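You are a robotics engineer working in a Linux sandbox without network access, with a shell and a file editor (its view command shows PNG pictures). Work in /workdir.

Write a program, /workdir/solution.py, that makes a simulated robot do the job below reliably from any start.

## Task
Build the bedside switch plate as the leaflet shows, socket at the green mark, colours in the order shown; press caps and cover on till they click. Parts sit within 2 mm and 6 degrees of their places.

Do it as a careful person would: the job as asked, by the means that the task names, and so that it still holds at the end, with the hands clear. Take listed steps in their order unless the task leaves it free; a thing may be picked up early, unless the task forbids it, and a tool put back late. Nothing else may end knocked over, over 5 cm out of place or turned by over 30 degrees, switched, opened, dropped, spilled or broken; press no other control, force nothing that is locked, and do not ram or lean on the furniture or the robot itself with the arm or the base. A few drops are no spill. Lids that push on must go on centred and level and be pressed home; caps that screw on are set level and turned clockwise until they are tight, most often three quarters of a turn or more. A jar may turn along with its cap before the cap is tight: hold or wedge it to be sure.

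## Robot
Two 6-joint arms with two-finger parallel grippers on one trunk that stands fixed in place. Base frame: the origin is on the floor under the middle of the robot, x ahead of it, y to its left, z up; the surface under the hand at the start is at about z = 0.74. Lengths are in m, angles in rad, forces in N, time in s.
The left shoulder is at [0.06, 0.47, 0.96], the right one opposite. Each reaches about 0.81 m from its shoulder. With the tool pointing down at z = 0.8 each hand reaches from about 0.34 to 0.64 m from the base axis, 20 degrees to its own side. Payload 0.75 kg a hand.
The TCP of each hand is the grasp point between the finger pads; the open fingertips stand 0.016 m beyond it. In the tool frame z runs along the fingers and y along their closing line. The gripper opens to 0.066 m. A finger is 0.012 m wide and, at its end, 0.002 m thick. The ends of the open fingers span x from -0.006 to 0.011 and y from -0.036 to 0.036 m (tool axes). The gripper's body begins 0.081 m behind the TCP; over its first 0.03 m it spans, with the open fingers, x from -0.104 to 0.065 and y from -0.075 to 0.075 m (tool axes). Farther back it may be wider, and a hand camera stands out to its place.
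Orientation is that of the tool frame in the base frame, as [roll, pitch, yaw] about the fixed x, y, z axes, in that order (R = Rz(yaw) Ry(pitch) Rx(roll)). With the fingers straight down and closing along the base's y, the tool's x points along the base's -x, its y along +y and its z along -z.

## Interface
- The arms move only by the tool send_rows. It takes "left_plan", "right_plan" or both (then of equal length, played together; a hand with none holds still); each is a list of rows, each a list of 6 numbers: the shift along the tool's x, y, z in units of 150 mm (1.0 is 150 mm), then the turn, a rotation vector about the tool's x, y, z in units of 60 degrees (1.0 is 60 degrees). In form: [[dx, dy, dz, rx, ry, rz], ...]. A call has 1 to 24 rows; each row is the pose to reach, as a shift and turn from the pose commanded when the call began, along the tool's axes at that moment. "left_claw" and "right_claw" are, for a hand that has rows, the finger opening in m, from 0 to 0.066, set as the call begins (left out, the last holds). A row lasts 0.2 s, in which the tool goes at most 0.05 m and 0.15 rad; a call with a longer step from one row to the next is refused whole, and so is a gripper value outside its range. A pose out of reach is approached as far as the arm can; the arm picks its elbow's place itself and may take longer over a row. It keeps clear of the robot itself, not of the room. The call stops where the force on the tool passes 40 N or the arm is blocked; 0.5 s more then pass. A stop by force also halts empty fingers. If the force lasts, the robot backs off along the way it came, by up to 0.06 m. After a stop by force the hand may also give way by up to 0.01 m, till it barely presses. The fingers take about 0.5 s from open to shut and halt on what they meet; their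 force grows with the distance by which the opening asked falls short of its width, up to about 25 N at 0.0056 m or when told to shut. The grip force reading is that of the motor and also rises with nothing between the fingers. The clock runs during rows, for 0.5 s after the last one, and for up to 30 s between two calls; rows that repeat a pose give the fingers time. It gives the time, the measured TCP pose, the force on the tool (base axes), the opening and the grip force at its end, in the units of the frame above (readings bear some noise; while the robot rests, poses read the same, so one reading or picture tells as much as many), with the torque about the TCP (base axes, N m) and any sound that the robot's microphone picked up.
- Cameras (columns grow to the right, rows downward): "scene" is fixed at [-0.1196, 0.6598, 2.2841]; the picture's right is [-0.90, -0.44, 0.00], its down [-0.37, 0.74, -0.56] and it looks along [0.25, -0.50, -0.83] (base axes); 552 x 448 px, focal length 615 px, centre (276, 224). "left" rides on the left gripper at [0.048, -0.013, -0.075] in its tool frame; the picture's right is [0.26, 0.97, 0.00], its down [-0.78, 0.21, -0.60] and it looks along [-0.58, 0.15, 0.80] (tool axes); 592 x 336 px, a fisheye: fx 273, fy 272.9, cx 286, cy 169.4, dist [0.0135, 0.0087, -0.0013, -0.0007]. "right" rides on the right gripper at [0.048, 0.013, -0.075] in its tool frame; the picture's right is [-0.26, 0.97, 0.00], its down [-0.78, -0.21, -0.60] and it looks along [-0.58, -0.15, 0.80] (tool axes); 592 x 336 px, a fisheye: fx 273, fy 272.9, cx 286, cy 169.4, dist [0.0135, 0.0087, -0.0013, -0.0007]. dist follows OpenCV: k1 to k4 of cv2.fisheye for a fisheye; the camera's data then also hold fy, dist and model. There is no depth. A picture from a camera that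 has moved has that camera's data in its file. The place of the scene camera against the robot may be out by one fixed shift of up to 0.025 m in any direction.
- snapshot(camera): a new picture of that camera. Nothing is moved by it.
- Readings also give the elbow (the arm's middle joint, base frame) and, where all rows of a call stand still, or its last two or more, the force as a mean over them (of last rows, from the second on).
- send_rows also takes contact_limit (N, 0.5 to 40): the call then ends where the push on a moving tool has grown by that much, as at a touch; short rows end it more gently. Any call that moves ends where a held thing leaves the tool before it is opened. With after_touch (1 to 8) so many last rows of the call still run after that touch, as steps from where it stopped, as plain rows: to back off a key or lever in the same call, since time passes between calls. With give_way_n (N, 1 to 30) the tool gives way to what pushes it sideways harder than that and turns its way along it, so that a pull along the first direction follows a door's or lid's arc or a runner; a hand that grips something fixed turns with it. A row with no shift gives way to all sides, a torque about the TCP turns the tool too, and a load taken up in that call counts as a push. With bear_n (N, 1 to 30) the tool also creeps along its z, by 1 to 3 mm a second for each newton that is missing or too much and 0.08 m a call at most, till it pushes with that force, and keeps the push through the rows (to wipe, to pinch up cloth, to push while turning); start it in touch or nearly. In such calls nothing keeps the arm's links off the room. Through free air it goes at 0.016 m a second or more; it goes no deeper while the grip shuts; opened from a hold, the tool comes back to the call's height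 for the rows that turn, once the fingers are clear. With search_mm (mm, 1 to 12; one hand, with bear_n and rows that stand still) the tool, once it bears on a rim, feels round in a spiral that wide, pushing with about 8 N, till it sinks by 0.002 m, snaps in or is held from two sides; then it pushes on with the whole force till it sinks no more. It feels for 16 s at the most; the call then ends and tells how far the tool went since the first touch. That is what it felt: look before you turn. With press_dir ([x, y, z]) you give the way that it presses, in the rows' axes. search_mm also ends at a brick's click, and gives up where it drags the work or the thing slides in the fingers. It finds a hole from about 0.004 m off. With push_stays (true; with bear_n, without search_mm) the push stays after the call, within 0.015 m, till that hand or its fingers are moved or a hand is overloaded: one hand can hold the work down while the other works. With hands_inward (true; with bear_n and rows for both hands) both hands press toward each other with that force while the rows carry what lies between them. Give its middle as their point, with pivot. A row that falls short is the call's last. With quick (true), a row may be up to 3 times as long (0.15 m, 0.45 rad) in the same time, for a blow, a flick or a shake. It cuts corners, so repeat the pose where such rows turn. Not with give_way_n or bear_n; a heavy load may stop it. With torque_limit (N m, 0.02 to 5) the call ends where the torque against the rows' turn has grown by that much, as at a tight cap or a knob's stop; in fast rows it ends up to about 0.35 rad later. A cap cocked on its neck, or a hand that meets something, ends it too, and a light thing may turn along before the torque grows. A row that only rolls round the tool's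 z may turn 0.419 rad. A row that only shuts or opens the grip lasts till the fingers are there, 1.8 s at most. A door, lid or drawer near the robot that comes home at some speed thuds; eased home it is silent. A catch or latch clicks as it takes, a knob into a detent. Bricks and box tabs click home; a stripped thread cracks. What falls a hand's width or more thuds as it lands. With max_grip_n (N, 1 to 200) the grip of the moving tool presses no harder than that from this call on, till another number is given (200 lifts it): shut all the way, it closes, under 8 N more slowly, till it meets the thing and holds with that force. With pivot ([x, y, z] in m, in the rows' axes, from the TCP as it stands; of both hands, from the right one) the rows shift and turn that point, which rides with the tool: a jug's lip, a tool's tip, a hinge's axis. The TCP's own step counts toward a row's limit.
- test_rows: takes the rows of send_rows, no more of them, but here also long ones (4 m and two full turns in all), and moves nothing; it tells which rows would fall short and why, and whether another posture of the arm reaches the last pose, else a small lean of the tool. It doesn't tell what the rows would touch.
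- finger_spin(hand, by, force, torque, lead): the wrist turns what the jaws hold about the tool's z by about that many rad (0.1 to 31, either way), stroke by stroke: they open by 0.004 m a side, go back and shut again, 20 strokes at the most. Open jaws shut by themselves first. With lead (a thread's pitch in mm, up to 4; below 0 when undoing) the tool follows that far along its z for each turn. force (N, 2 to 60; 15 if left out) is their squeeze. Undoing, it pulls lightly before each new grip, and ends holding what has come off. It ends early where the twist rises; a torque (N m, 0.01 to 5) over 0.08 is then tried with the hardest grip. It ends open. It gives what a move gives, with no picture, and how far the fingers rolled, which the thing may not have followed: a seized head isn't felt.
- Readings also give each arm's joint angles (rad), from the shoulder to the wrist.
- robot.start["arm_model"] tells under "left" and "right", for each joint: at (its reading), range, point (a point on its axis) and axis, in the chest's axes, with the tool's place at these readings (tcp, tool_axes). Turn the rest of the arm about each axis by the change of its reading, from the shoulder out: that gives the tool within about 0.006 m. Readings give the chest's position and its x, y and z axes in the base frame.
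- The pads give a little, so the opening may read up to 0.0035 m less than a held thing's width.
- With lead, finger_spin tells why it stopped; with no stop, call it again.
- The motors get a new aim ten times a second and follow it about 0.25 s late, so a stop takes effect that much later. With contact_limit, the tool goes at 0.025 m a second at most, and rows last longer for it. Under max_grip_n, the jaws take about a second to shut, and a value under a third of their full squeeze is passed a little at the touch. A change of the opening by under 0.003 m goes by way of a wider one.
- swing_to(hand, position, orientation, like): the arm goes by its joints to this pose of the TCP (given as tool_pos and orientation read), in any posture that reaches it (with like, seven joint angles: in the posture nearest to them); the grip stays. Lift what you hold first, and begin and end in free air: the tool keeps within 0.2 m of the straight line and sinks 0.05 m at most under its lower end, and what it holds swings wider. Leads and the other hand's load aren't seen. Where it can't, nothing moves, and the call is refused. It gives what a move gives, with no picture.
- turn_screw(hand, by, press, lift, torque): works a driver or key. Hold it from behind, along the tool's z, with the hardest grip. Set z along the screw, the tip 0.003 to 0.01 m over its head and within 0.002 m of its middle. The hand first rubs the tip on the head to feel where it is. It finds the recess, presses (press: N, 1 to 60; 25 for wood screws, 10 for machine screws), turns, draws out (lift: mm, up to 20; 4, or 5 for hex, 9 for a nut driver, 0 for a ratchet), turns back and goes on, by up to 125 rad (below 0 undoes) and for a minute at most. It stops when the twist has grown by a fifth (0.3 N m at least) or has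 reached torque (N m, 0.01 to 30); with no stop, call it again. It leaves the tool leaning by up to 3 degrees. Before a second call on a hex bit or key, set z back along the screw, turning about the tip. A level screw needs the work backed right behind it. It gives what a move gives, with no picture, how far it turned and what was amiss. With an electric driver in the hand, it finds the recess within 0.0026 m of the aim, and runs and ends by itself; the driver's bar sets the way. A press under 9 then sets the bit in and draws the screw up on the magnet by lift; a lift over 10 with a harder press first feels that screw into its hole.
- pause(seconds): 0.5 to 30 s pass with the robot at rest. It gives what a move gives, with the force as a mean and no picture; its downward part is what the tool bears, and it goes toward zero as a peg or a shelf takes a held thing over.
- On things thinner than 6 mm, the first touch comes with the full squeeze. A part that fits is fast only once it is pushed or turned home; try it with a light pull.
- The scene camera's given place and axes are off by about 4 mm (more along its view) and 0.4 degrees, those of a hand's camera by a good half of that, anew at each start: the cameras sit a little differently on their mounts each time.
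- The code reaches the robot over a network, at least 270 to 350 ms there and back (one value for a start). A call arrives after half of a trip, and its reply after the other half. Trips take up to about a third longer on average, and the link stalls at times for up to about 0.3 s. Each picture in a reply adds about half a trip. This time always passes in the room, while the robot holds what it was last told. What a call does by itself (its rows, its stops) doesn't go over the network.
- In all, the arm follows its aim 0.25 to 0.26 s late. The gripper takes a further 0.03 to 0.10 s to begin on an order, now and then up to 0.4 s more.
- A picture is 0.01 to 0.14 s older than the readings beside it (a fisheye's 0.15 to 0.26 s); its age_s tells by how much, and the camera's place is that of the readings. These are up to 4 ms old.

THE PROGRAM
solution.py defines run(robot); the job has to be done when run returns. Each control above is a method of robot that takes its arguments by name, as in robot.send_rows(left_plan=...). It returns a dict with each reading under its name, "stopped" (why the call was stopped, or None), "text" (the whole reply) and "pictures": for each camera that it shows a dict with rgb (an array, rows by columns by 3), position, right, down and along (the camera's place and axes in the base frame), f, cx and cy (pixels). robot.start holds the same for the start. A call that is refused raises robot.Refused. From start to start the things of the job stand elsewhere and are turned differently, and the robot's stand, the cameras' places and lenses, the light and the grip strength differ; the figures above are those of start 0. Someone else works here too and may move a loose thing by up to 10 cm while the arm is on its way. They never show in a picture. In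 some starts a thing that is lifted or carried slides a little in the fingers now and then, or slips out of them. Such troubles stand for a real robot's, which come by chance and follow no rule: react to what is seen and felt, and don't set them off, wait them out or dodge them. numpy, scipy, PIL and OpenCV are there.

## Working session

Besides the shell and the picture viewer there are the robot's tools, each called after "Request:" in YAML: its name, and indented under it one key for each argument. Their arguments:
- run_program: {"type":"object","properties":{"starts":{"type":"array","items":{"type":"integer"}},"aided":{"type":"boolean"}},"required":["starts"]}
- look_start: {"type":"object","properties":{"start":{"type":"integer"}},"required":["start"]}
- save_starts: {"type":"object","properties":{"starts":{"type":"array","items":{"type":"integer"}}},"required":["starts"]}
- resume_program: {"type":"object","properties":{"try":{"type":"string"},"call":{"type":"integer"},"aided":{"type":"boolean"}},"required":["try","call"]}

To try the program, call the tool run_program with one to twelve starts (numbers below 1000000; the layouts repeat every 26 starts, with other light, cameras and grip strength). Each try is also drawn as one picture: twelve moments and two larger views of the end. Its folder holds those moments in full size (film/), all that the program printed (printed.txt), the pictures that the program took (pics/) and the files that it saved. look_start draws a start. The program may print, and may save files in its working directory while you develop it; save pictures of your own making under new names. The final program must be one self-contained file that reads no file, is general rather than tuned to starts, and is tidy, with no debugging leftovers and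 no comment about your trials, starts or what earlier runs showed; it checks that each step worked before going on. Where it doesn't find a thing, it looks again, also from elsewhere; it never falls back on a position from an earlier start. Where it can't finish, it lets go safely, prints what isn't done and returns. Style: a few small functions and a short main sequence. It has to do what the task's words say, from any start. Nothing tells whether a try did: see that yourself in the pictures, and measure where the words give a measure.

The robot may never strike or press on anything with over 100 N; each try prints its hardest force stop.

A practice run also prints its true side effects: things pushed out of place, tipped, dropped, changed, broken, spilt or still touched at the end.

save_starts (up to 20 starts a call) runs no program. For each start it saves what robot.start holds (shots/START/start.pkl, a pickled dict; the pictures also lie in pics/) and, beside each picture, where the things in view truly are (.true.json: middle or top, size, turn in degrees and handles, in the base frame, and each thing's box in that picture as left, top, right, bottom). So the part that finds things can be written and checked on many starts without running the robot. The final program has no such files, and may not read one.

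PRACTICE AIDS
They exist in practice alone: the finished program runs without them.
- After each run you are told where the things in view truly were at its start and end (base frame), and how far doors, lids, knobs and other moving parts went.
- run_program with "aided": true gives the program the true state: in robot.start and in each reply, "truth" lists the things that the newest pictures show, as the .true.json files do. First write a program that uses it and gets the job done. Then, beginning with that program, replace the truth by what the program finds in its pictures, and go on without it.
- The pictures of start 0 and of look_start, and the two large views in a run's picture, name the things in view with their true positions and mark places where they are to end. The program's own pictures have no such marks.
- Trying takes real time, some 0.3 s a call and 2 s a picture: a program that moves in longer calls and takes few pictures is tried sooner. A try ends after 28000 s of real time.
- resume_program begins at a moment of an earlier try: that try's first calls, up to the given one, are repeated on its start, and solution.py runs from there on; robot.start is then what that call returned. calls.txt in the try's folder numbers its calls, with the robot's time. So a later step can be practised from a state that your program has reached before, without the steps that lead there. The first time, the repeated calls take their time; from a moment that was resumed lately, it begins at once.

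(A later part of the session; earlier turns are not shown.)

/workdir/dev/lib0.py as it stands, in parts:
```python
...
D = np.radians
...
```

```bash
cd /workdir && cat dev/p1_base.py dev/p2_shapes.py dev/p3_view.py
```

```text
"""Builds the bedside switch plate: grid frame, modules, caps and cover.

Every thing is a wire model that is fitted to the edges in the hand cameras'
pictures. The back box is the landmark on which both arms calibrate themselves.
The right hand assembles; the left one brings it the modules it cannot reach.
"""
import cv2
import numpy as np
from scipy.spatial.transform import Rotation

MM, DEG = 1e-3, np.pi / 180
TABLE_Z = 0.74
inv, norm = np.linalg.inv, np.linalg.norm


class Trouble(Exception):
    """A step did not work out."""


# ---------------------------------------------------------------- poses (4 x 4)

def pose(position=(0, 0, 0), turn=(0, 0, 0)):
    result = np.eye(4)
    result[:3, :3] = Rotation.from_rotvec(turn).as_matrix()
    result[:3, 3] = position
    return result


def shift(x=0.0, y=0.0, z=0.0):
    """A translation given in millimetres."""
    return pose(np.array([x, y, z]) * MM)


def spin(angle):
    return pose(turn=(0, 0, angle))


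def yaw_of(frame):
    return np.arctan2(frame[1, 0], frame[0, 0])


def apply(frame, points):
    return points @ frame[:3, :3].T + frame[:3, 3]


def gap(start, end):
    """Shift and rotation vector, in base axes, that lead from one pose to another."""
    turn = Rotation.from_matrix(end[:3, :3] @ start[:3, :3].T).as_rotvec()
    return np.r_[end[:3, 3] - start[:3, 3], turn]


def about(centre, twist):
    """The motion that turns about a point and then shifts."""
    return pose(centre + twist[:3], twist[3:]) @ pose(-centre)


def nudged(frame, twist):
    return about(frame[:3, 3], twist) @ frame


def between(start, end, step, turn_step):
    """Poses on the straight way to end, no farther apart than the given steps."""
    twist = gap(start, end)
    count = int(max(norm(twist[:3]) / step, norm(twist[3:]) / turn_step)) + 1
    return [nudged(start, twist * i / count) for i in range(1, count + 1)]


def doubt(millimetres, degrees, axes=np.eye(4)):
    """Covariance of a pose, from its standard deviations along the given axes."""
    turn = np.kron(np.eye(2), axes[:3, :3])
    spread = np.r_[np.ones(3) * millimetres * MM, np.ones(3) * degrees * DEG]
    return turn @ np.diag(spread ** 2) @ turn.T


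# ---------------------------------------------------------------- the parts
# Sizes are in mm. A part's origin is the middle of its underside; x runs along
# the row of modules, away from the socket, and y away from the green mark.

def block(half_x, half_y, bottom, top, x=0.0, y=0.0):
    return np.array([[x - half_x, x + half_x], [y - half_y, y + half_y], [bottom, top]])


def loop(corners):
    return list(zip(corners, np.roll(corners, -1, axis=0)))


def outline(solid, level=1):
    """The edges round a block's top (level 1) or underside (level 0)."""
    x, y, z = solid
    return loop([(x[i], y[j], z[level]) for i, j in ((0, 0), (1, 0), (1, 1), (0, 1))])


def wire(solid):
    low, high = outline(solid, 0), outline(solid, 1)
    return low + high + [(a[0], b[0]) for a, b in zip(low, high)]


def ring(x, y, z, radius):
    return loop([(x + 1.08 * radius * np.cos(a), y + 1.08 * radius * np.sin(a), z)
                 for a in np.arange(8) * np.pi / 4])


class Shape:
    """Blocks that hide what lies behind them, and points along the edges that show."""

    def __init__(self, solids, lines, step=2.0):
        self.solids = np.array(solids).reshape(-1, 3, 2) * MM
        points, tangents = [], []
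        for a, b in np.array(lines, float):
            count = max(1, round(norm(b - a) / step))
            points += [a + (b - a) * (i + 0.5) / count for i in range(count)]
            tangents += [(b - a) / norm(b - a)] * count
        self.points, self.tangents = np.array(points) * MM, np.array(tangents)


PITCH = 22.2
BOX_TOP, FRAME_TOP, FLANGE_FOOT, FLANGE_TOP, CAP_TOP = 50.0, 5.0, 24.5, 26.5, 12.0
GREEN_MARK = block(24, 6.5, 10, 13.5, -66.6, -54)


def box_shape():
    body, board = block(114.5, 39.4, 10, BOX_TOP), block(137, 63, 0, 10)
    lines = wire(body) + outline(board) + outline(GREEN_MARK) + outline(block(95.2, 36.4, 0, BOX_TOP))
    for x in (-127, 127):
        lines += ring(x, -53, 10.5, 4.2) + ring(x, 53, 10.5, 4.2)
    return Shape([body, board], lines, 3.0)


def frame_shape():
    plate = block(115, 40, 0, FRAME_TOP)
    lines = outline(plate) + ring(-104, 0, FRAME_TOP, 2.4) + ring(104, 0, FRAME_TOP, 2.4)
    ribs = np.array([-4, -2, -1, 0, 1, 2, 3, 4]) * PITCH
    for a, b in zip(ribs, ribs[1:]):
        lines += outline(block((b - a) / 2 - 0.95, 20.4, 0, FRAME_TOP, (a + b) / 2))
    return Shape([plate], lines, 3.0)


def module_shape(extra):
    body = block(9.6 + extra, 19.8, 0.8, FLANGE_FOOT)
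    flange = block(11 + extra, 22.1, FLANGE_FOOT, FLANGE_TOP)
    boss = block(7 + extra, 14.9, FLANGE_TOP, 33.8)
    return Shape([body, flange, boss], wire(body) + outline(flange) + wire(boss))


def cap_shape(extra, spots=()):
    body = block(10.5 + extra, 21.8, 0, CAP_TOP)
    marks = [line for x, y, radius in spots for line in ring(x, y, CAP_TOP, radius)]
    return Shape([body], wire(body) + marks)


def cover_shape():
    rails = [block(120, 10.8, 0, 10, 0, y) for y in (-34.2, 34.2)]
    ends = [block(15.3, 45, 0, 10, x) for x in (-104.7, 104.7)]
    return Shape(rails + ends, outline(block(119.6, 44.8, 0, 10)) + outline(block(89.4, 23.4, 0, 10)), 3.0)


def finger_corners(opening, side):
    """Corners of a finger's outline as its camera sees it, in tool axes (mm)."""
    corners = np.array([(-22.4, 5.55, -40), (-2.05, -0.05, 16.6), (7.55, -0.05, 16.6),
                        (7.55, 2.6, 16.6), (15.05, 18, -20)])
    return (corners + (0, opening / MM / 2, 0)) * (1, side, 1)


BOX, FRAME, COVER = box_shape(), frame_shape(), cover_shape()
MODULE, WIDE_MODULE = module_shape(0), module_shape(PITCH / 2)
CAP, WIDE_CAP = cap_shape(0), cap_shape(PITCH / 2)


# ---------------------------------------------------------------- seeing

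def hidden(points, eye, shape, frame, margin):
    """Which points have a solid of the shape, grown by the margin, before them."""
    back = inv(frame)
    start = apply(back, points)[:, None]
    way = apply(back, eye) - start + 1e-12
    low = (shape.solids[:, :, 0] - margin - start) / way
    high = (shape.solids[:, :, 1] + margin - start) / way
    return (np.minimum(low, high).max(2).clip(0) < np.maximum(low, high).min(2)).any(1)


class View:
    """One picture of a hand camera, with the camera's pose."""

    def __init__(self, picture, camera):
        self.camera = camera
        self.image = cv2.GaussianBlur(picture["rgb"].astype(np.float32), (0, 0), 0.7)
        self.focal = np.array([picture["f"], picture["fy"]])
        self.centre = np.array([picture["cx"], picture["cy"]]) - 0.5
        self.lens = np.r_[picture["dist"][::-1], 1.0]
        self.free = np.zeros(self.image.shape[:2], np.float32)
        cv2.circle(self.free, tuple(self.centre.astype(int)), int(1.07 * picture["f"]), 1, -1)
        self.free[:3] = self.free[-3:] = self.free[:, :3] = self.free[:, -3:] = 0

    def project(self, points):
        local = apply(inv(self.camera), points)
        radius = norm(local[..., :2], axis=-1, keepdims=True) + 1e-12
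        angle = np.minimum(np.arctan2(radius, local[..., 2:]), 1.7)
        bent = angle * np.polyval(self.lens, angle ** 2)
        return self.centre + self.focal * local[..., :2] * bent / radius

    @staticmethod
    def sample(image, pixels, how=cv2.INTER_CUBIC):
        grid = pixels.astype(np.float32).reshape(len(pixels), -1, 2)
        values = cv2.remap(image, grid, None, how, borderMode=cv2.BORDER_REPLICATE)
        return values.reshape(pixels.shape[:-1] + image.shape[2:])

    def shows(self, points):
        return self.sample(self.free, self.project(points), cv2.INTER_NEAREST) > 0

    def mask_fingers(self, tool, opening):
        for side in (-1, 1):
            outward = np.array([0, opening / MM / 2, 0])
            root = (np.array([(-33, 8, -70), (-25, 38, -70), (19, 27, -40)]) + outward) * (1, side, 1)
            knuckle = np.array([(x, y, z) for y in (13, 40) for x, z in
                                ((-30, -75), (14, -36), (22, -38), (27, -45), (26, -56), (5, -72))])
            for corners in (np.vstack([finger_corners(opening, side), root]),
                            (knuckle + outward) * (1, side, 1)):
                cloud = np.linspace(corners[:, None], corners[None], 5).reshape(-1, 3)
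                hull = cv2.convexHull(self.project(apply(tool, cloud * MM)).round().astype(np.int32))
                cv2.fillConvexPoly(self.free, hull, 0)
                cv2.polylines(self.free, [hull], True, 0, 5)

    def visible(self, things, blockers=()):
        """Edge points and directions of the (shape, pose) pairs that nothing hides."""
        points = np.vstack([apply(frame, shape.points) for shape, frame in things])
        tangents = np.vstack([shape.tangents @ frame[:3, :3].T for shape, frame in things])
        seen = self.shows(points)
        for group, margin in ((things, -0.1 * MM), (blockers, 1.5 * MM)):
            for shape, frame in group:
                seen[seen] = ~hidden(points[seen], self.camera[:3, 3], shape, frame, margin)
        return points[seen], tangents[seen]

    def edges_across(self, pixels, normals, reach):
        """For every half pixel along each normal: the nearest edge's offset and weight."""
        steps = np.arange(-reach - 1, reach + 1.25, 0.5)
        profile = self.sample(self.image, pixels[:, None] + steps[:, None] * normals[:, None])
        slope = norm(profile[:, 2:] - profile[:, :-2], axis=2)
        before, here, after = slope[:, :-2], slope[:, 1:-1], slope[:, 2:]
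        contrast = here / (profile[:, 2:-2].mean(2) + 40)
        peak = (here > before) & (here >= after) & (contrast > 0.025)
        offset = steps[2:-2] + 0.25 * np.clip((before - after) / (before - 2 * here + after - 1e-6), -1, 1)
        weight = peak * contrast ** 2 / (contrast ** 2 + 0.06 ** 2)
        index = np.arange(peak.shape[1])
        below = np.maximum.accumulate(np.where(peak, index, -999), axis=1)
        above = np.minimum.accumulate(np.where(peak, index, 999)[:, ::-1], axis=1)[:, ::-1]
        nearest = np.where(index - below < above - index, below, above).clip(0, index[-1])
        return np.take_along_axis(offset, nearest, 1), np.take_along_axis(weight, nearest, 1)

    def align(self, things, centre, covariance, blockers=(), starts=80):
        """The motion about centre that lays the things' edges on the picture's.

        Returns it as a twist, with the share of edges that match and the
        information matrix of the fit.
        """
        twist, prior = np.zeros(6), inv(covariance)
        scatter = np.random.default_rng(0).normal(size=(starts, 6)) @ np.linalg.cholesky(covariance).T
        scatter[0] = 0
        for guesses, widths in ((scatter, (4, 3, 2, 1.5, 1, 1, 0.7)),
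                                (scatter[:starts // 4 + 1] * 0.2, (2, 1.5, 1, 0.7, 0.7)),
                                (scatter[:1] * 0, (0.7, 0.7, 0.7))):
            motion = about(centre, twist)
            points, tangents = self.visible([(shape, motion @ frame) for shape, frame in things], blockers)
            if len(points) < 20:
                return np.zeros(6), 0.0, np.zeros((6, 6))
            pixels = self.project(points)
            flow = np.stack([self.project(points + d * 1e-5) - pixels for d in np.eye(3)], 2) / 1e-5
            normals = np.einsum("nij,nj->ni", flow, tangents)[:, ::-1] * (1, -1)
            normals /= norm(normals, axis=1, keepdims=True)
            push = np.einsum("ni,nij->nj", normals, flow)
            jacobian = np.hstack([push, np.cross(points - centre - twist[:3], push)])
            squares = (jacobian[:, :, None] * jacobian[:, None]).reshape(-1, 36)
            reach = int(min(60, np.abs(guesses @ jacobian.T).max() + 5))
            offsets, weights = self.edges_across(pixels, normals, reach)
            rows = np.arange(len(points))
            for width in widths:
                moved = guesses @ jacobian.T
                columns = (2 * (moved + reach)).round().astype(int).clip(0, 4 * reach)
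                miss = offsets[rows, columns] - moved
                trust = weights[rows, columns] * np.exp(-0.5 * (miss / width) ** 2)
                information = (trust @ squares).reshape(-1, 6, 6)
                pull = (trust * miss) @ jacobian - (twist + guesses) @ prior
                guesses = guesses + np.linalg.solve(information + prior, pull[..., None])[..., 0]
            total = twist + guesses
            best = np.argmax(trust.sum(1) - 0.5 * ((total @ prior) * total).sum(1))
            twist = total[best]
        return twist, trust[best].mean(), information[best]

    def fit(self, shape, frame, covariance, blockers=(), centre=None, starts=80):
        """A thing's pose, refined from a guess, and how well it matches."""
        centre = frame[:3, 3] if centre is None else centre
        twist, match, _ = self.align([(shape, frame)], centre, covariance, blockers, starts)
        return about(centre, twist) @ frame, match

    def colour(self, points):
        """Median colour of those points that the picture shows."""
        points = points[self.shows(points)]
        if not len(points):
            return np.full(3, np.nan)
        return np.median(self.sample(self.image, self.project(points)), axis=0)

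    def candidates(self, shape, middle, radius, count, cell=1.5 * MM):
        """Likely poses of a shape that stands on the table near a point, best first."""
        span = np.arange(-radius, radius, cell)
        ground = np.dstack(np.meshgrid(middle[0] + span, middle[1] + span))
        level = (np.abs(shape.tangents[:, 2]) < 0.1) & (shape.points[:, 2] > 0.75 * shape.points[:, 2].max())
        size = int(norm(shape.points[level, :2], axis=1).max() / cell) + 2
        layers = {}
        for height in np.unique(shape.points[level, 2]):
            plane = np.dstack([ground, np.full(ground.shape[:2], TABLE_Z + height)])
            flat = self.sample(self.image, self.project(plane))
            dy, dx = np.gradient(flat, axis=(0, 1)) / (flat.mean(2, keepdims=True) + 40)
            grain = ((dx + 1j * dy) ** 2).sum(2)
            grain *= self.shows(plane) / (np.abs(grain) + 0.06 ** 2)
            layers[height] = [cv2.GaussianBlur(part.astype(np.float32), (0, 0), 0.8)
                              for part in (grain.real, grain.imag)]
        yaws = np.arange(-np.pi, 0, 2.2 / size)
        scores = np.zeros((len(yaws),) + ground.shape[:2], np.float32)
        for score, yaw in zip(scores, yaws):
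            for height, layer in layers.items():
                chosen = level & (shape.points[:, 2] == height)
                x, y, _ = (apply(spin(yaw), shape.points[chosen]) / cell).round().astype(int).T + size
                expected = -(apply(spin(yaw), shape.tangents[chosen]) @ (1, 1j, 0)) ** 2
                for part, values in zip(layer, (expected.real, expected.imag)):
                    kernel = np.zeros((2 * size + 1,) * 2, np.float32)
                    np.add.at(kernel, (y, x), values / level.sum())
                    score += cv2.filter2D(part, -1, kernel, borderType=cv2.BORDER_CONSTANT)
        top = scores.max(0)
        peaks = np.argwhere((top == cv2.dilate(top, np.ones((9, 9)))) & (top > 0.15))
        peaks = sorted(map(tuple, peaks), key=lambda at: -top[at])[:count]
        return [pose((*ground[at], TABLE_Z), (0, 0, yaws[scores[:, at[0], at[1]].argmax()])) for at in peaks]
```

```bash
cd /workdir && cat dev/kin.py dev/lib0.py dev/dbg.py tmp/t1.py; cat solution.py | tail -80
```

```text
import numpy as np
from scipy.spatial.transform import Rotation as Rot
np.set_printoptions(precision=4, suppress=True, linewidth=220)
IDX=[0,1,3,4,5,6]
class Kin:
    def __init__(s,m,chest=np.array([0,0,.96])):
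        s.at=np.array(m['at'])[IDX]; s.pt=np.array(m['point'])[IDX]+chest; s.ax=np.array(m['axis'])[IDX]
        s.ax/=np.linalg.norm(s.ax,axis=1)[:,None]
        s.p0=np.array(m['tcp'])+chest; s.R0=Rot.from_matrix(np.array(m['tool_axes']).T).as_matrix()
    def fk(s,q):
        R=np.eye(3);t=np.zeros(3);A=[];P=[]
        for a,p,d in zip(s.ax,s.pt,q-s.at):
            A.append(R@a);P.append(R@p+t)
            r=Rot.from_rotvec(a*d).as_matrix()
            t=t+R@(p-r@p);R=R@r
        p=R@s.p0+t;A=np.array(A)
        return p,R@s.R0,np.vstack([np.cross(A,p-np.array(P)).T,A.T])
    def ik(s,p,R,q):
        q=np.array(q)
        for i in range(10):
            a,B,J=s.fk(q)
            q=q+np.linalg.solve(J,np.r_[p-a,Rot.from_matrix(R@B.T).as_rotvec()])
        return q
import numpy as np, cv2, pickle, time
from scipy.spatial.transform import Rotation as Rot
np.set_printoptions(precision=4, suppress=True, linewidth=200)
DOWN = np.diag([-1., 1., -1.])
def Rz(a): return Rot.from_euler('z', a).as_matrix()
def Ry(a): return Rot.from_euler('y', a).as_matrix()
def Rx(a): return Rot.from_euler('x', a).as_matrix()
D = np.radians
class Arm:
    def __init__(s, robot, side):
        s.robot, s.side = robot, side
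        s.read(robot.start)
        s.cp, s.cR = s.p.copy(), s.R.copy()
    def read(s, r):
        s.r = r
        s.p = np.array(r[s.side + '_tool_pos'])
        s.R = Rot.from_euler('xyz', r[s.side + '_orientation']).as_matrix()
        s.f = np.array(r[s.side + '_contact_force'])
        s.open = r[s.side + '_opening']
    def go(s, p, R=None, claw=None, step=0.04, hold=0, **kw):
        p = np.array(p, float); R = s.cR if R is None else R
        d = s.cR.T @ (p - s.cp); w = Rot.from_matrix(s.cR.T @ R).as_rotvec()
        n = int(max(1, np.ceil(np.linalg.norm(d) / step), np.ceil(np.linalg.norm(w) / 0.14)))
        rows = [list(d * i / n / 0.15) + list(w * i / n / D(60)) for i in range(1, n + 1)]
        rows += [rows[-1]] * hold
        kw[s.side + '_plan'] = rows
        if claw is not None: kw[s.side + '_claw'] = claw
        r = s.robot.send_rows(**kw)
        s.cp, s.cR = p, R
        s.read(r)
        if r["stopped"]: print(r["stopped"])
        return r
LOG = []
def snap(robot, cam, tag=''):
    r = robot.snapshot(camera=cam)
    LOG.append((tag, cam, r))
    pickle.dump(LOG, open('log.pkl', 'wb'))
    return r
np.set_printoptions(precision=2, suppress=True, linewidth=220)
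U=np.r_[[1e3]*3,[57.3]*3]
def rpose(r,sd): return pose(r[sd+'_tool_pos'],Rotation.from_euler('xyz',r[sd+'_orientation']).as_rotvec())
def ppose(p): return pose(p['position'],Rotation.from_matrix(np.array([p['right'],p['down'],p['along']]).T).as_rotvec())
def fmt(v,n=1): return '['+' '.join(f'{a:.{n}f}' for a in np.ravel(v))+']'
def draw(v,groups,sc=2,crop=None,mask=False,text='',gamma=0.7):
    im=cv2.resize(v.image[:,:,::-1],None,fx=sc,fy=sc,interpolation=cv2.INTER_CUBIC).clip(0,255)
    im=((im/255.)**gamma*255).astype(np.uint8)
    if mask:
        m=cv2.resize(v.free,im.shape[1::-1])<.5;im[m,0]=np.minimum(im[m,0].astype(int)+70,255)
    for g,c in zip(groups,[(0,0,255),(0,255,0),(255,255,0),(255,0,255)]*20):
        P,_=v.visible(*g)
        for u in (v.project(P)+.5)*sc-.5: cv2.circle(im,(int(round(u[0])),int(round(u[1]))),1 if sc>=1.5 else 0,c,-1)
    im=im[::-1,::-1]
    if crop: im=im[int(crop[1]*sc):int(crop[3]*sc),int(crop[0]*sc):int(crop[2]*sc)]
    im=im.copy();cv2.putText(im,text,(4,14),0,.45,(0,255,255))
    return im
def montage(ims,nc,fn='/workdir/tmp/a.png'):
    h=max(i.shape[0] for i in ims);w=max(i.shape[1] for i in ims);nr=-(-len(ims)//nc)
    M=np.zeros((nr*h,nc*w,3),np.uint8)
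    for k,i in enumerate(ims): M[k//nc*h:k//nc*h+i.shape[0],k%nc*w:k%nc*w+i.shape[1]]=i
    cv2.imwrite(fn,M)
import sys,time,pickle,json
exec(''.join(open(f'dev/{f}.py').read() for f in ('p1_base','p2_shapes','p3_view')))
exec(open('dev/dbg.py').read())
ims=[]
for st in (0,):
  S,log=pickle.load(open(f'runs/006_start{st}/views.pkl','rb'))
  for l in log[5:8]+log[9:10]:
    r=l[3];sd=l[0];T=rpose(r,sd);v=View(l[4],ppose(l[4]));o=r[sd+'_opening']
    F=Shape([],[(c[i],c[i+1]) for c in (finger_corners(o,1),finger_corners(o,-1)) for i in (0,1,3)],1.)
    t=time.time();T2,q=v.fit(F,T,doubt((1.2,1.2,3),.15,v.camera),centre=v.camera[:3,3]);print(q,time.time()-t,gap(np.eye(4),inv(v.camera)@T@inv(T2)@v.camera)*U)
    v.mask_fingers(T2,o);ims.append(draw(v,[],1.3,mask=True))
montage(ims,2)
        n = int(max(1, np.ceil(np.linalg.norm(d) / step), np.ceil(np.linalg.norm(w) / 0.14)))
        rows = [list(d * i / n / 0.15) + list(w * i / n / D(60)) for i in range(1, n + 1)]
        rows += [rows[-1]] * hold
        kw[s.side + '_plan'] = rows
        if claw is not None: kw[s.side + '_claw'] = claw
        r = s.robot.send_rows(**kw)
        s.cp, s.cR = p, R
        s.read(r)
        if r["stopped"]: print(r["stopped"])
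        return r
LOG = []
def snap(robot, cam, tag=''):
    r = robot.snapshot(camera=cam)
    LOG.append((tag, cam, r))
    pickle.dump(LOG, open('log.pkl', 'wb'))
    return r
import numpy as np
from scipy.spatial.transform import Rotation as Rot
np.set_printoptions(precision=4, suppress=True, linewidth=220)
IDX=[0,1,3,4,5,6]
class Kin:
    def __init__(s,m,chest=np.array([0,0,.96])):
        s.at=np.array(m['at'])[IDX]; s.pt=np.array(m['point'])[IDX]+chest; s.ax=np.array(m['axis'])[IDX]
        s.ax/=np.linalg.norm(s.ax,axis=1)[:,None]
        s.p0=np.array(m['tcp'])+chest; s.R0=Rot.from_matrix(np.array(m['tool_axes']).T).as_matrix()
    def fk(s,q):
        R=np.eye(3);t=np.zeros(3);A=[];P=[]
        for a,p,d in zip(s.ax,s.pt,q-s.at):
            A.append(R@a);P.append(R@p+t)
            r=Rot.from_rotvec(a*d).as_matrix()
            t=t+R@(p-r@p);R=R@r
        p=R@s.p0+t;A=np.array(A)
        return p,R@s.R0,np.vstack([np.cross(A,p-np.array(P)).T,A.T])
    def ik(s,p,R,q):
        q=np.array(q)
        for i in range(10):
            a,B,J=s.fk(q)
            q=q+np.linalg.solve(J,np.r_[p-a,Rot.from_matrix(R@B.T).as_rotvec()])
        return q
def run(robot):
    R = Arm(robot, 'right')
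    K = Kin(robot.start['arm_model']['right'])
    R0 = Rz(D(88)) @ DOWN
    r = robot.swing_to(hand='right', position=[0.4, -0.35, 0.98], orientation=list(Rot.from_matrix(R0).as_euler('xyz')))
    print(r['text'][:0], r['stopped'], r['right_tool_pos'], r['t'])
    R.read(r); R.cp, R.cR = np.array([0.4, -0.35, 0.98]), R0
    log = []
    def q_now(): return K.ik(R.p, R.R, np.array(R.r['right_joint angles'])[IDX])
    def play(Q, tag, qd):
        rows = []
        q0 = q_now()
        for q in Q:
            p, M, _ = K.fk(q)
            rows.append(list(R.cR.T @ (p - R.cp) / .15) + list(Rot.from_matrix(R.cR.T @ M).as_rotvec() / D(60)))
        R.read(robot.send_rows(right_plan=rows)); R.cp, R.cR = p, M
        log.append((tag, q0, qd, Q[-1], q_now(), R.p - K.fk(qd)[0], R.f, R.r['t']))
    P0 = np.array([0.5, -0.25, 0.87])
    R.go(P0, hold=4)
    C = np.array([0, -19, -7, 0, 0, 0]) * 1e-3
    H = np.array([2.5, 17, 7, 3, 4, 3]) * 1e-3
    rng = np.random.default_rng(1)
    for tag in ('lead', 'dither1', 'dither2', 'kick'):
        for i in range(14):
            q = q_now()
            qd = K.ik(P0 + rng.uniform(-.002, .002, 3), R0, q)
            s = np.sign(qd - q) * (abs(qd - q) > .0007)
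            if tag == 'lead': Q = [qd + C + H * s] * 2
            if tag == 'kick': Q = [qd + C + H * s * 1.4] + [qd + C + H * s * .5]
            A = np.array([3, 5, 8, 8, 10, 8]) * 1e-3
            if tag == 'dither1': Q = [qd + C + (-1) ** k * (H + A * (1.5 - k / 5)).clip(0) for k in range(10)] + [qd + C]
            if tag == 'dither2': Q = [qd + C + (-1) ** (k // 2) * (H + A * (.7 - k // 2 / 5)).clip(0) for k in range(12)] + [qd + C]
            play(Q, tag, qd)
    for i in range(10):
        qd = K.ik(P0, R0, q_now()); up = qd + np.array([0, -12, 0, 0, 10, 0]) * 1e-3
        s = np.sign(qd - up)
        play([up + C - H * s] * 2, 'up', up)
        play([up + C + H * s + (qd - up) * k / 3 for k in range(4)], 'down', qd)
    pickle.dump(log, open('ctl.pkl', 'wb'))
    r = R.go([0.7, -0.45, 0.95])
    print(r['stopped'], [l for l in r['text'].split('\n') if not l.startswith(('left_', 'right_', 'chest'))])
```

View /workdir/start0/pics/000_scene.png

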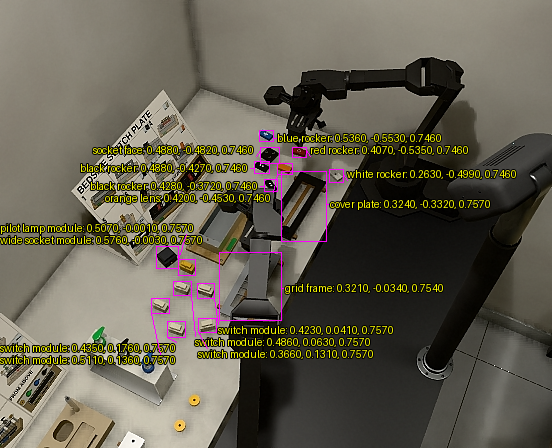

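```bash
cd /workdir && cat tmp/mont.py tmp/crop.py tmp/lay.py; ls runs/005_start0/pics | head -70; ls shots/0 shots/0/pics; python3 -c "
import pickle
S=pickle.load(open('shots/0/start.pkl','rb'))
print(S.keys()); print(S['arm_model']); print(S['text'])
"
```

```text
import sys,cv2,numpy as np
out,sc,nc=sys.argv[1],float(sys.argv[2]),int(sys.argv[3])
ims=[]
for f in sys.argv[4:]:
    im=cv2.imread(f)
    if im.shape[:2]==(336,592): im=im[::-1,::-1]
    im=cv2.resize(im,None,fx=sc,fy=sc,interpolation=cv2.INTER_CUBIC if sc>1 else cv2.INTER_AREA)
    cv2.putText(im,f.split('/')[-1],(5,15),0,0.5,(0,255,255),1)
    ims.append(im)
h=max(i.shape[0] for i in ims);w=max(i.shape[1] for i in ims)
nr=-(-len(ims)//nc)
M=np.zeros((nr*h,nc*w,3),np.uint8)
for k,i in enumerate(ims): M[k//nc*h:k//nc*h+i.shape[0],k%nc*w:k%nc*w+i.shape[1]]=i
cv2.imwrite(out,M)
import sys,cv2,numpy as np
# out scale ncols file:x0,y0,x1,y1 (in the turned picture)
out,sc,nc=sys.argv[1],float(sys.argv[2]),int(sys.argv[3])
ims=[]
for a in sys.argv[4:]:
    f,b=a.split(':'); x0,y0,x1,y1=map(int,b.split(','))
    im=cv2.imread(f)
    if im.shape[:2]==(336,592): im=im[::-1,::-1]
    im=cv2.resize(im[y0:y1,x0:x1],None,fx=sc,fy=sc,interpolation=cv2.INTER_CUBIC)
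    ims.append(im)
h=max(i.shape[0] for i in ims);w=max(i.shape[1] for i in ims)
nr=-(-len(ims)//nc)
M=np.zeros((nr*h,nc*w,3),np.uint8)
for k,i in enumerate(ims): M[k//nc*h:k//nc*h+i.shape[0],k%nc*w:k%nc*w+i.shape[1]]=i
cv2.imwrite(out,M)
import pickle,json,numpy as np,cv2,sys
for s in range(20):
    T={}
    for c in ['scene','left','right']:
        for t in json.load(open(f'shots/{s}/pics/000_{c}.true.json'))['things']:
            T[(t['name'],tuple(t['centre']))]=t
    print(s, ' | '.join(f"{t['name'][:9]} {t['centre'][0]:.2f},{t['centre'][1]:.2f},{t['yaw']:.0f}" for t in T.values()))
ims=[]
for s in range(6):
    d=pickle.load(open(f'shots/{s}/start.pkl','rb'))
    ims.append(d['pictures']['scene']['rgb'][:,:,::-1])
cv2.imwrite('tmp/a.png',np.vstack([np.hstack(ims[:3]),np.hstack(ims[3:])]))
d=pickle.load(open(f'shots/0/start.pkl','rb'))
cv2.imwrite('tmp/b.png',np.vstack([cv2.resize(d['pictures'][c]['rgb'][::-1,::-1,::-1],None,fx=2.4,fy=2.4,interpolation=cv2.INTER_CUBIC) for c in ['left','right']]))
000_left.json
000_left.png
000_right.json
000_right.png
000_scene.json
000_scene.png
002_left.json
002_left.png
005_left.json
005_left.png
007_left.json
007_left.png
010_left.json
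010_left.png
012_left.json
012_left.png
015_left.json
015_left.png
017_left.json
017_left.png
020_left.json
020_left.png
024_right.json
024_right.png
026_right.json
026_right.png
029_right.json
029_right.png
031_right.json
031_right.png
034_right.json
034_right.png
036_right.json
036_right.png
038_right.json
038_right.png
041_right.json
041_right.png
043_right.json
043_right.png
046_right.json
046_right.png
048_right.json
048_right.png
051_right.json
051_right.png
053_right.json
053_right.png
056_right.json
056_right.png
058_right.json
058_right.png
061_right.json
061_right.png
063_right.json
063_right.png
066_right.json
066_right.png
068_right.json
068_right.png
071_right.json
071_right.png
shots/0:
pics
start.pkl

shots/0/pics:
000_left.json
000_left.png
000_left.true.json
000_right.json
000_right.png
000_right.true.json
000_scene.json
000_scene.png
000_scene.true.json
dict_keys(['stopped', 'text', 't', 'left_tool_pos', 'left_orientation', 'left_contact_force', 'left_moment', 'left_opening', 'left_grasp_force', 'left_joint angles', 'left_elbow', 'right_tool_pos', 'right_orientation', 'right_contact_force', 'right_moment', 'right_opening', 'right_grasp_force', 'right_joint angles', 'right_elbow', 'chest position', 'chest axes', 'pictures', 'arm_model'])
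{'left': {'at': [1.15349, 0.89204, 0.0, 0.44279, 0.00122, 1.82282, 1.15104], 'range': [[-3.05433, 3.05433], [-1.81514, 1.22173], [0.0, 0.0], [0.03491, 3.10669], [-3.05433, 3.05433], [-1.8326, 2.19911], [-3.05433, 3.05433]], 'point': [[0.06, 0.47, -0.0481], [0.06, 0.47, 0.0], [0.06, 0.47, 0.0], [0.1698, 0.2224, 0.142], [0.2486, 0.0446, 0.1887], [0.2881, -0.0443, 0.2121], [0.2873, -0.0428, 0.1074]], 'axis': [[0.0, 0.0, -1.0], [0.9142, 0.4054, 0.0], [0.0, 0.0, 0.0], [0.9142, 0.4054, 0.0], [-0.3941, 0.8888, -0.2337], [0.9143, 0.4051, -0.0011], [0.0076, -0.0142, 0.9999]], 'slides': [False, False, False, False, False, False, False], 'tcp': [0.2866, -0.0414, 0.0124], 'tool_axes': [[-1.0, 0.0018, 0.0068], [0.0019, 0.9999, 0.0142], [-0.0068, 0.0142, -0.9999]]}, 'right': {'at': [0.29514, -0.23597, 0.0, 1.99352, 0.00192, 1.39312, 0.29252], 'range': [[-3.05433, 3.05433], [-1.81514, 1.22173], [0.0, 0.0], [0.03491, 3.10669], [-3.05433, 3.05433], [-1.8326, 2.19911], [-3.05433, 3.05433]], 'point': [[0.06, -0.47, -0.048], [0.06, -0.47, 0.0], [0.06, -0.47, 0.0], [0.0483, -0.4736, 0.3056], [0.2363, -0.4164, 0.2685], [0.3303, -0.3878, 0.2499], [0.3294, -0.3879, 0.1452]], 'axis': [[0.0, 0.0, 1.0], [-0.2909, 0.9568, 0.0], [0.0, 0.0, 0.0], [-0.2909, 0.9568, 0.0], [0.9401, 0.2858, -0.1857], [-0.2905, 0.9569, 0.0019], [-0.0092, -0.0008, -1.0]], 'slides': [False, False, False, False, False, False, False], 'tcp': [0.3286, -0.388, 0.0502], 'tool_axes': [[-1.0, -0.0016, 0.0084], [-0.0016, 1.0, -0.0008], [-0.0084, -0.0008, -1.0]]}}
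t: 0.0
left_tool_pos: [0.2865, -0.0414, 0.9725]
left_orientation: [3.128, -0.007, 3.14]
left_contact_force: [-0.1, 0.2, 0.6]
left_moment: [0.03, -0.01, 0.01]
left_opening: 0.066
left_grasp_force: 0.0
left_joint angles: [1.154, 0.892, 0.0, 0.443, 0.002, 1.822, 1.152]
left_elbow: [0.1702, 0.222, 1.1022]
right_tool_pos: [0.3285, -0.388, 1.0101]
right_orientation: [3.141, -0.009, -3.14]
right_contact_force: [-0.6, 0.7, 0.4]
right_moment: [0.03, -0.03, 0.03]
right_opening: 0.066
right_grasp_force: 0.1
right_joint angles: [0.295, -0.236, 0.0, 1.993, 0.002, 1.393, 0.293]
right_elbow: [0.0481, -0.4741, 1.2661]
chest position: [-0.0, -0.0, 0.96]
chest axes: [[1.0, 0.0, 0.0], [0.0, 1.0, 0.0], [0.0, 0.0, 1.0]]
```

```bash
cd /workdir && P=runs/005_start0/pics; python3 tmp/mont.py tmp/a.png 1 3 $P/000_left.png $P/000_right.png $P/002_left.png $P/007_left.png $P/012_left.png $P/017_left.png $P/024_right.png $P/031_right.png $P/038_right.png $P/046_right.png $P/056_right.png $P/066_right.png
```

```text
(no output)
```

View /workdir/tmp/a.png

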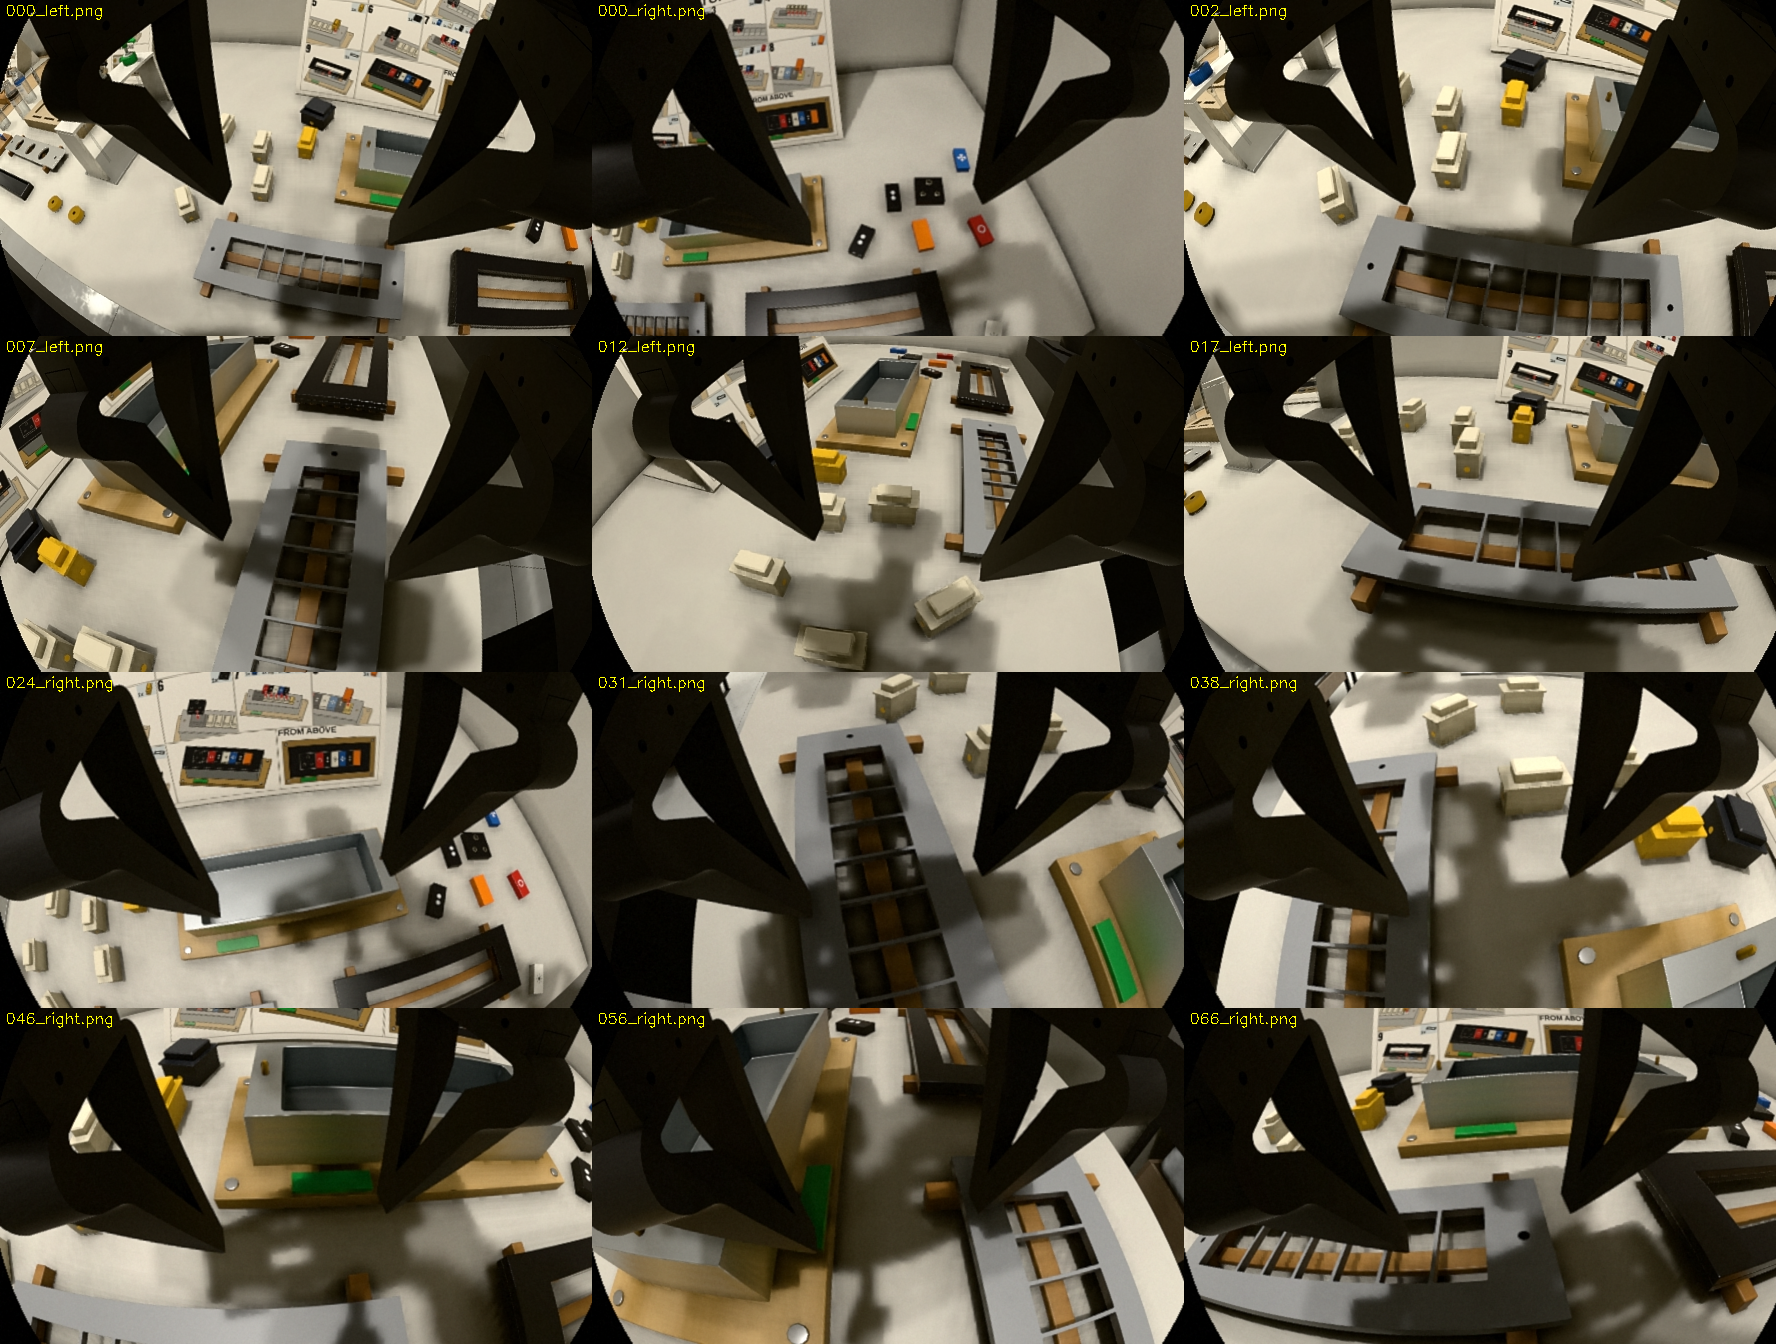

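```bash
cd /workdir && df -h . | tail -1; cat > tmp/r1.py <<'E'
import pickle,json,numpy as np
np.set_printoptions(precision=3,suppress=True,linewidth=200)
for s in range(20):
    T={}
    for c in ['scene','left','right']:
        for t in json.load(open(f'shots/{s}/pics/000_{c}.true.json'))['things']:
            T[(t['name'],tuple(t['centre']))]=t
    out=[]
    M=[t for t in T.values() if 'module' in t['name']]
    for t in M:
        p=np.array(t['centre']);p[2]=.768;y=np.radians(t['yaw']);b={}
        for sd,sy in (('L',.47),('R',-.47)):
          for k in range(4):
            d=np.array([np.cos(y+k*np.pi/2),np.sin(y+k*np.pi/2),0])
            for tl in range(0,90,2):
                w=p+.2166*(np.sin(np.radians(tl))*d+[0,0,np.cos(np.radians(tl))])
                if np.linalg.norm(w-[.06,sy,.96])<.595: b[sd+'yx'[k%2]]=min(b.get(sd+'yx'[k%2],99),tl);break
        out.append(t['name'][0]+':%d/%d'%(b.get('Ly',99),b.get('Lx',99))+('(R%d/%d)'%(b.get('Ry',99),b.get('Rx',99)) if min(b.get('Ry',99),b.get('Rx',99))<min(b.get('Ly',99),b.get('Lx',99)) else ''))
    P=np.array([t['centre'][:2] for t in M]);D=np.linalg.norm(P[:,None]-P,axis=2)+np.eye(len(P))
    S=pickle.load(open(f'shots/{s}/start.pkl','rb'))
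    print(s,' '.join(out),'%.3f'%D.min(),np.array(S['left_tool_pos']),np.array(S['right_tool_pos']))
p=pickle.load(open(f'shots/0/start.pkl','rb'))['pictures']['scene']
for u in [(203,88),(262,117),(352,160),(240,420)]:
    d=np.array(p['along'])+np.array(p['right'])*(u[0]-p['cx'])/p['f']+np.array(p['down'])*(u[1]-p['cy'])/p['f']
    print(np.array(p['position'])+d*(.74-p['position'][2])/d[2])
E
python3 tmp/r1.py; python3 tmp/crop.py tmp/a.png 1 5 $(for i in $(seq 0 19); do echo shots/$i/pics/000_scene.png:30,60,390,430; done)
```

```text
/dev/vda        252G  1.7G   80G   3% /
0 w:99/34 p:22/24 s:0/0 s:0/0 s:0/0 s:0/0 s:0/0 0.067 [ 0.286 -0.041  0.973] [ 0.329 -0.388  1.01 ]
1 w:99/38 p:99/14 s:4/10(R0/0) s:0/0 s:0/0 s:0/0 s:0/0 0.066 [ 0.287 -0.037  0.973] [ 0.306 -0.388  1.044]
2 w:0/0 p:6/99 s:6/14(R0/0) s:0/0 s:0/0 s:0/0 s:20/14 0.063 [ 0.29  -0.012  0.974] [ 0.354 -0.417  1.048]
3 w:99/48 p:24/99 s:6/6 s:99/14 s:0/0 s:0/0 s:0/0 0.066 [0.354 0.005 0.974] [ 0.328 -0.382  1.024]
4 w:6/6 p:24/26 s:0/0 s:0/0 s:0/0 s:0/0 s:40/99 0.071 [ 0.287 -0.033  0.973] [ 0.342 -0.396  1.067]
5 w:0/0 p:22/32(R28/20) s:0/0 s:0/0 s:0/0 s:0/0 s:0/0 0.047 [ 0.288 -0.025  0.972] [ 0.331 -0.393  1.086]
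6 w:20/26 p:22/32 s:0/0 s:0/0 s:0/0 s:0/0 s:0/0 0.063 [ 0.287 -0.036  0.973] [ 0.329 -0.332  1.049]
7 w:99/20 p:24/99(R28/16) s:0/0 s:0/0 s:0/0 s:0/0 s:99/16 0.075 [ 0.289 -0.024  0.973] [ 0.346 -0.358  1.028]
8 w:0/0 p:24/28 s:14/8(R0/0) s:0/0 s:0/0 s:0/0 s:22/30 0.057 [0.354 0.002 0.973] [ 0.393 -0.427  1.016]
9 w:99/48(R46/99) p:34/54(R44/28) s:2/2(R0/0) s:0/0 s:0/0 s:0/0 s:99/20 0.079 [ 0.286 -0.044  0.973] [ 0.312 -0.442  1.105]
10 w:6/4 p:0/0 s:2/4 s:0/0 s:0/0 s:0/0 s:99/30 0.051 [ 0.286 -0.043  0.973] [ 0.395 -0.407  1.103]
11 w:34/36 p:22/36(R18/14) s:4/4(R0/0) s:0/0 s:0/0 s:0/0 s:26/99 0.072 [ 0.288 -0.034  0.973] [ 0.349 -0.409  1.035]
12 w:12/14 p:99/34 s:10/8 s:0/0 s:0/0 s:0/0 s:0/0 0.061 [0.29  0.009 1.038] [ 0.361 -0.372  1.074]
13 w:8/4 p:22/34 s:10/6(R4/10) s:0/0 s:0/0 s:0/0 s:0/0 0.065 [ 0.353 -0.008  0.972] [ 0.325 -0.428  1.099]
14 w:99/34 p:52/99(R99/36) s:8/6 s:6/6(R0/0) s:0/0 s:0/0 s:0/0 0.062 [0.29  0.007 1.05 ] [ 0.37  -0.46   1.052]
15 w:99/18 p:34/30(R28/32) s:10/10(R0/0) s:0/0 s:0/0 s:0/0 s:0/0 0.056 [ 0.354 -0.     0.973] [ 0.271 -0.359  1.034]
16 w:14/6 p:99/30(R24/42) s:14/12(R0/0) s:0/0 s:0/0 s:0/0 s:0/0 0.046 [ 0.286 -0.047  0.971] [ 0.358 -0.468  1.049]
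17 w:14/26 p:99/16 s:2/10(R0/0) s:0/0 s:0/0 s:0/0 s:0/0 0.049 [ 0.288 -0.032  0.973] [ 0.33  -0.353  1.01 ]
18 w:32/24 p:10/24(R14/8) s:0/0 s:0/0 s:0/0 s:0/0 s:0/0 0.066 [ 0.286 -0.043  0.973] [ 0.327 -0.336  1.08 ]
19 w:4/6 p:58/30(R24/38) s:8/6(R4/8) s:0/0 s:0/0 s:0/0 s:99/24 0.061 [ 0.287 -0.037  0.973] [ 0.358 -0.461  1.044]
[ 0.832 -0.677  0.74 ]
[ 0.58  -0.645  0.74 ]
[ 0.231 -0.605  0.74 ]
[0.16  0.296 0.74 ]
```

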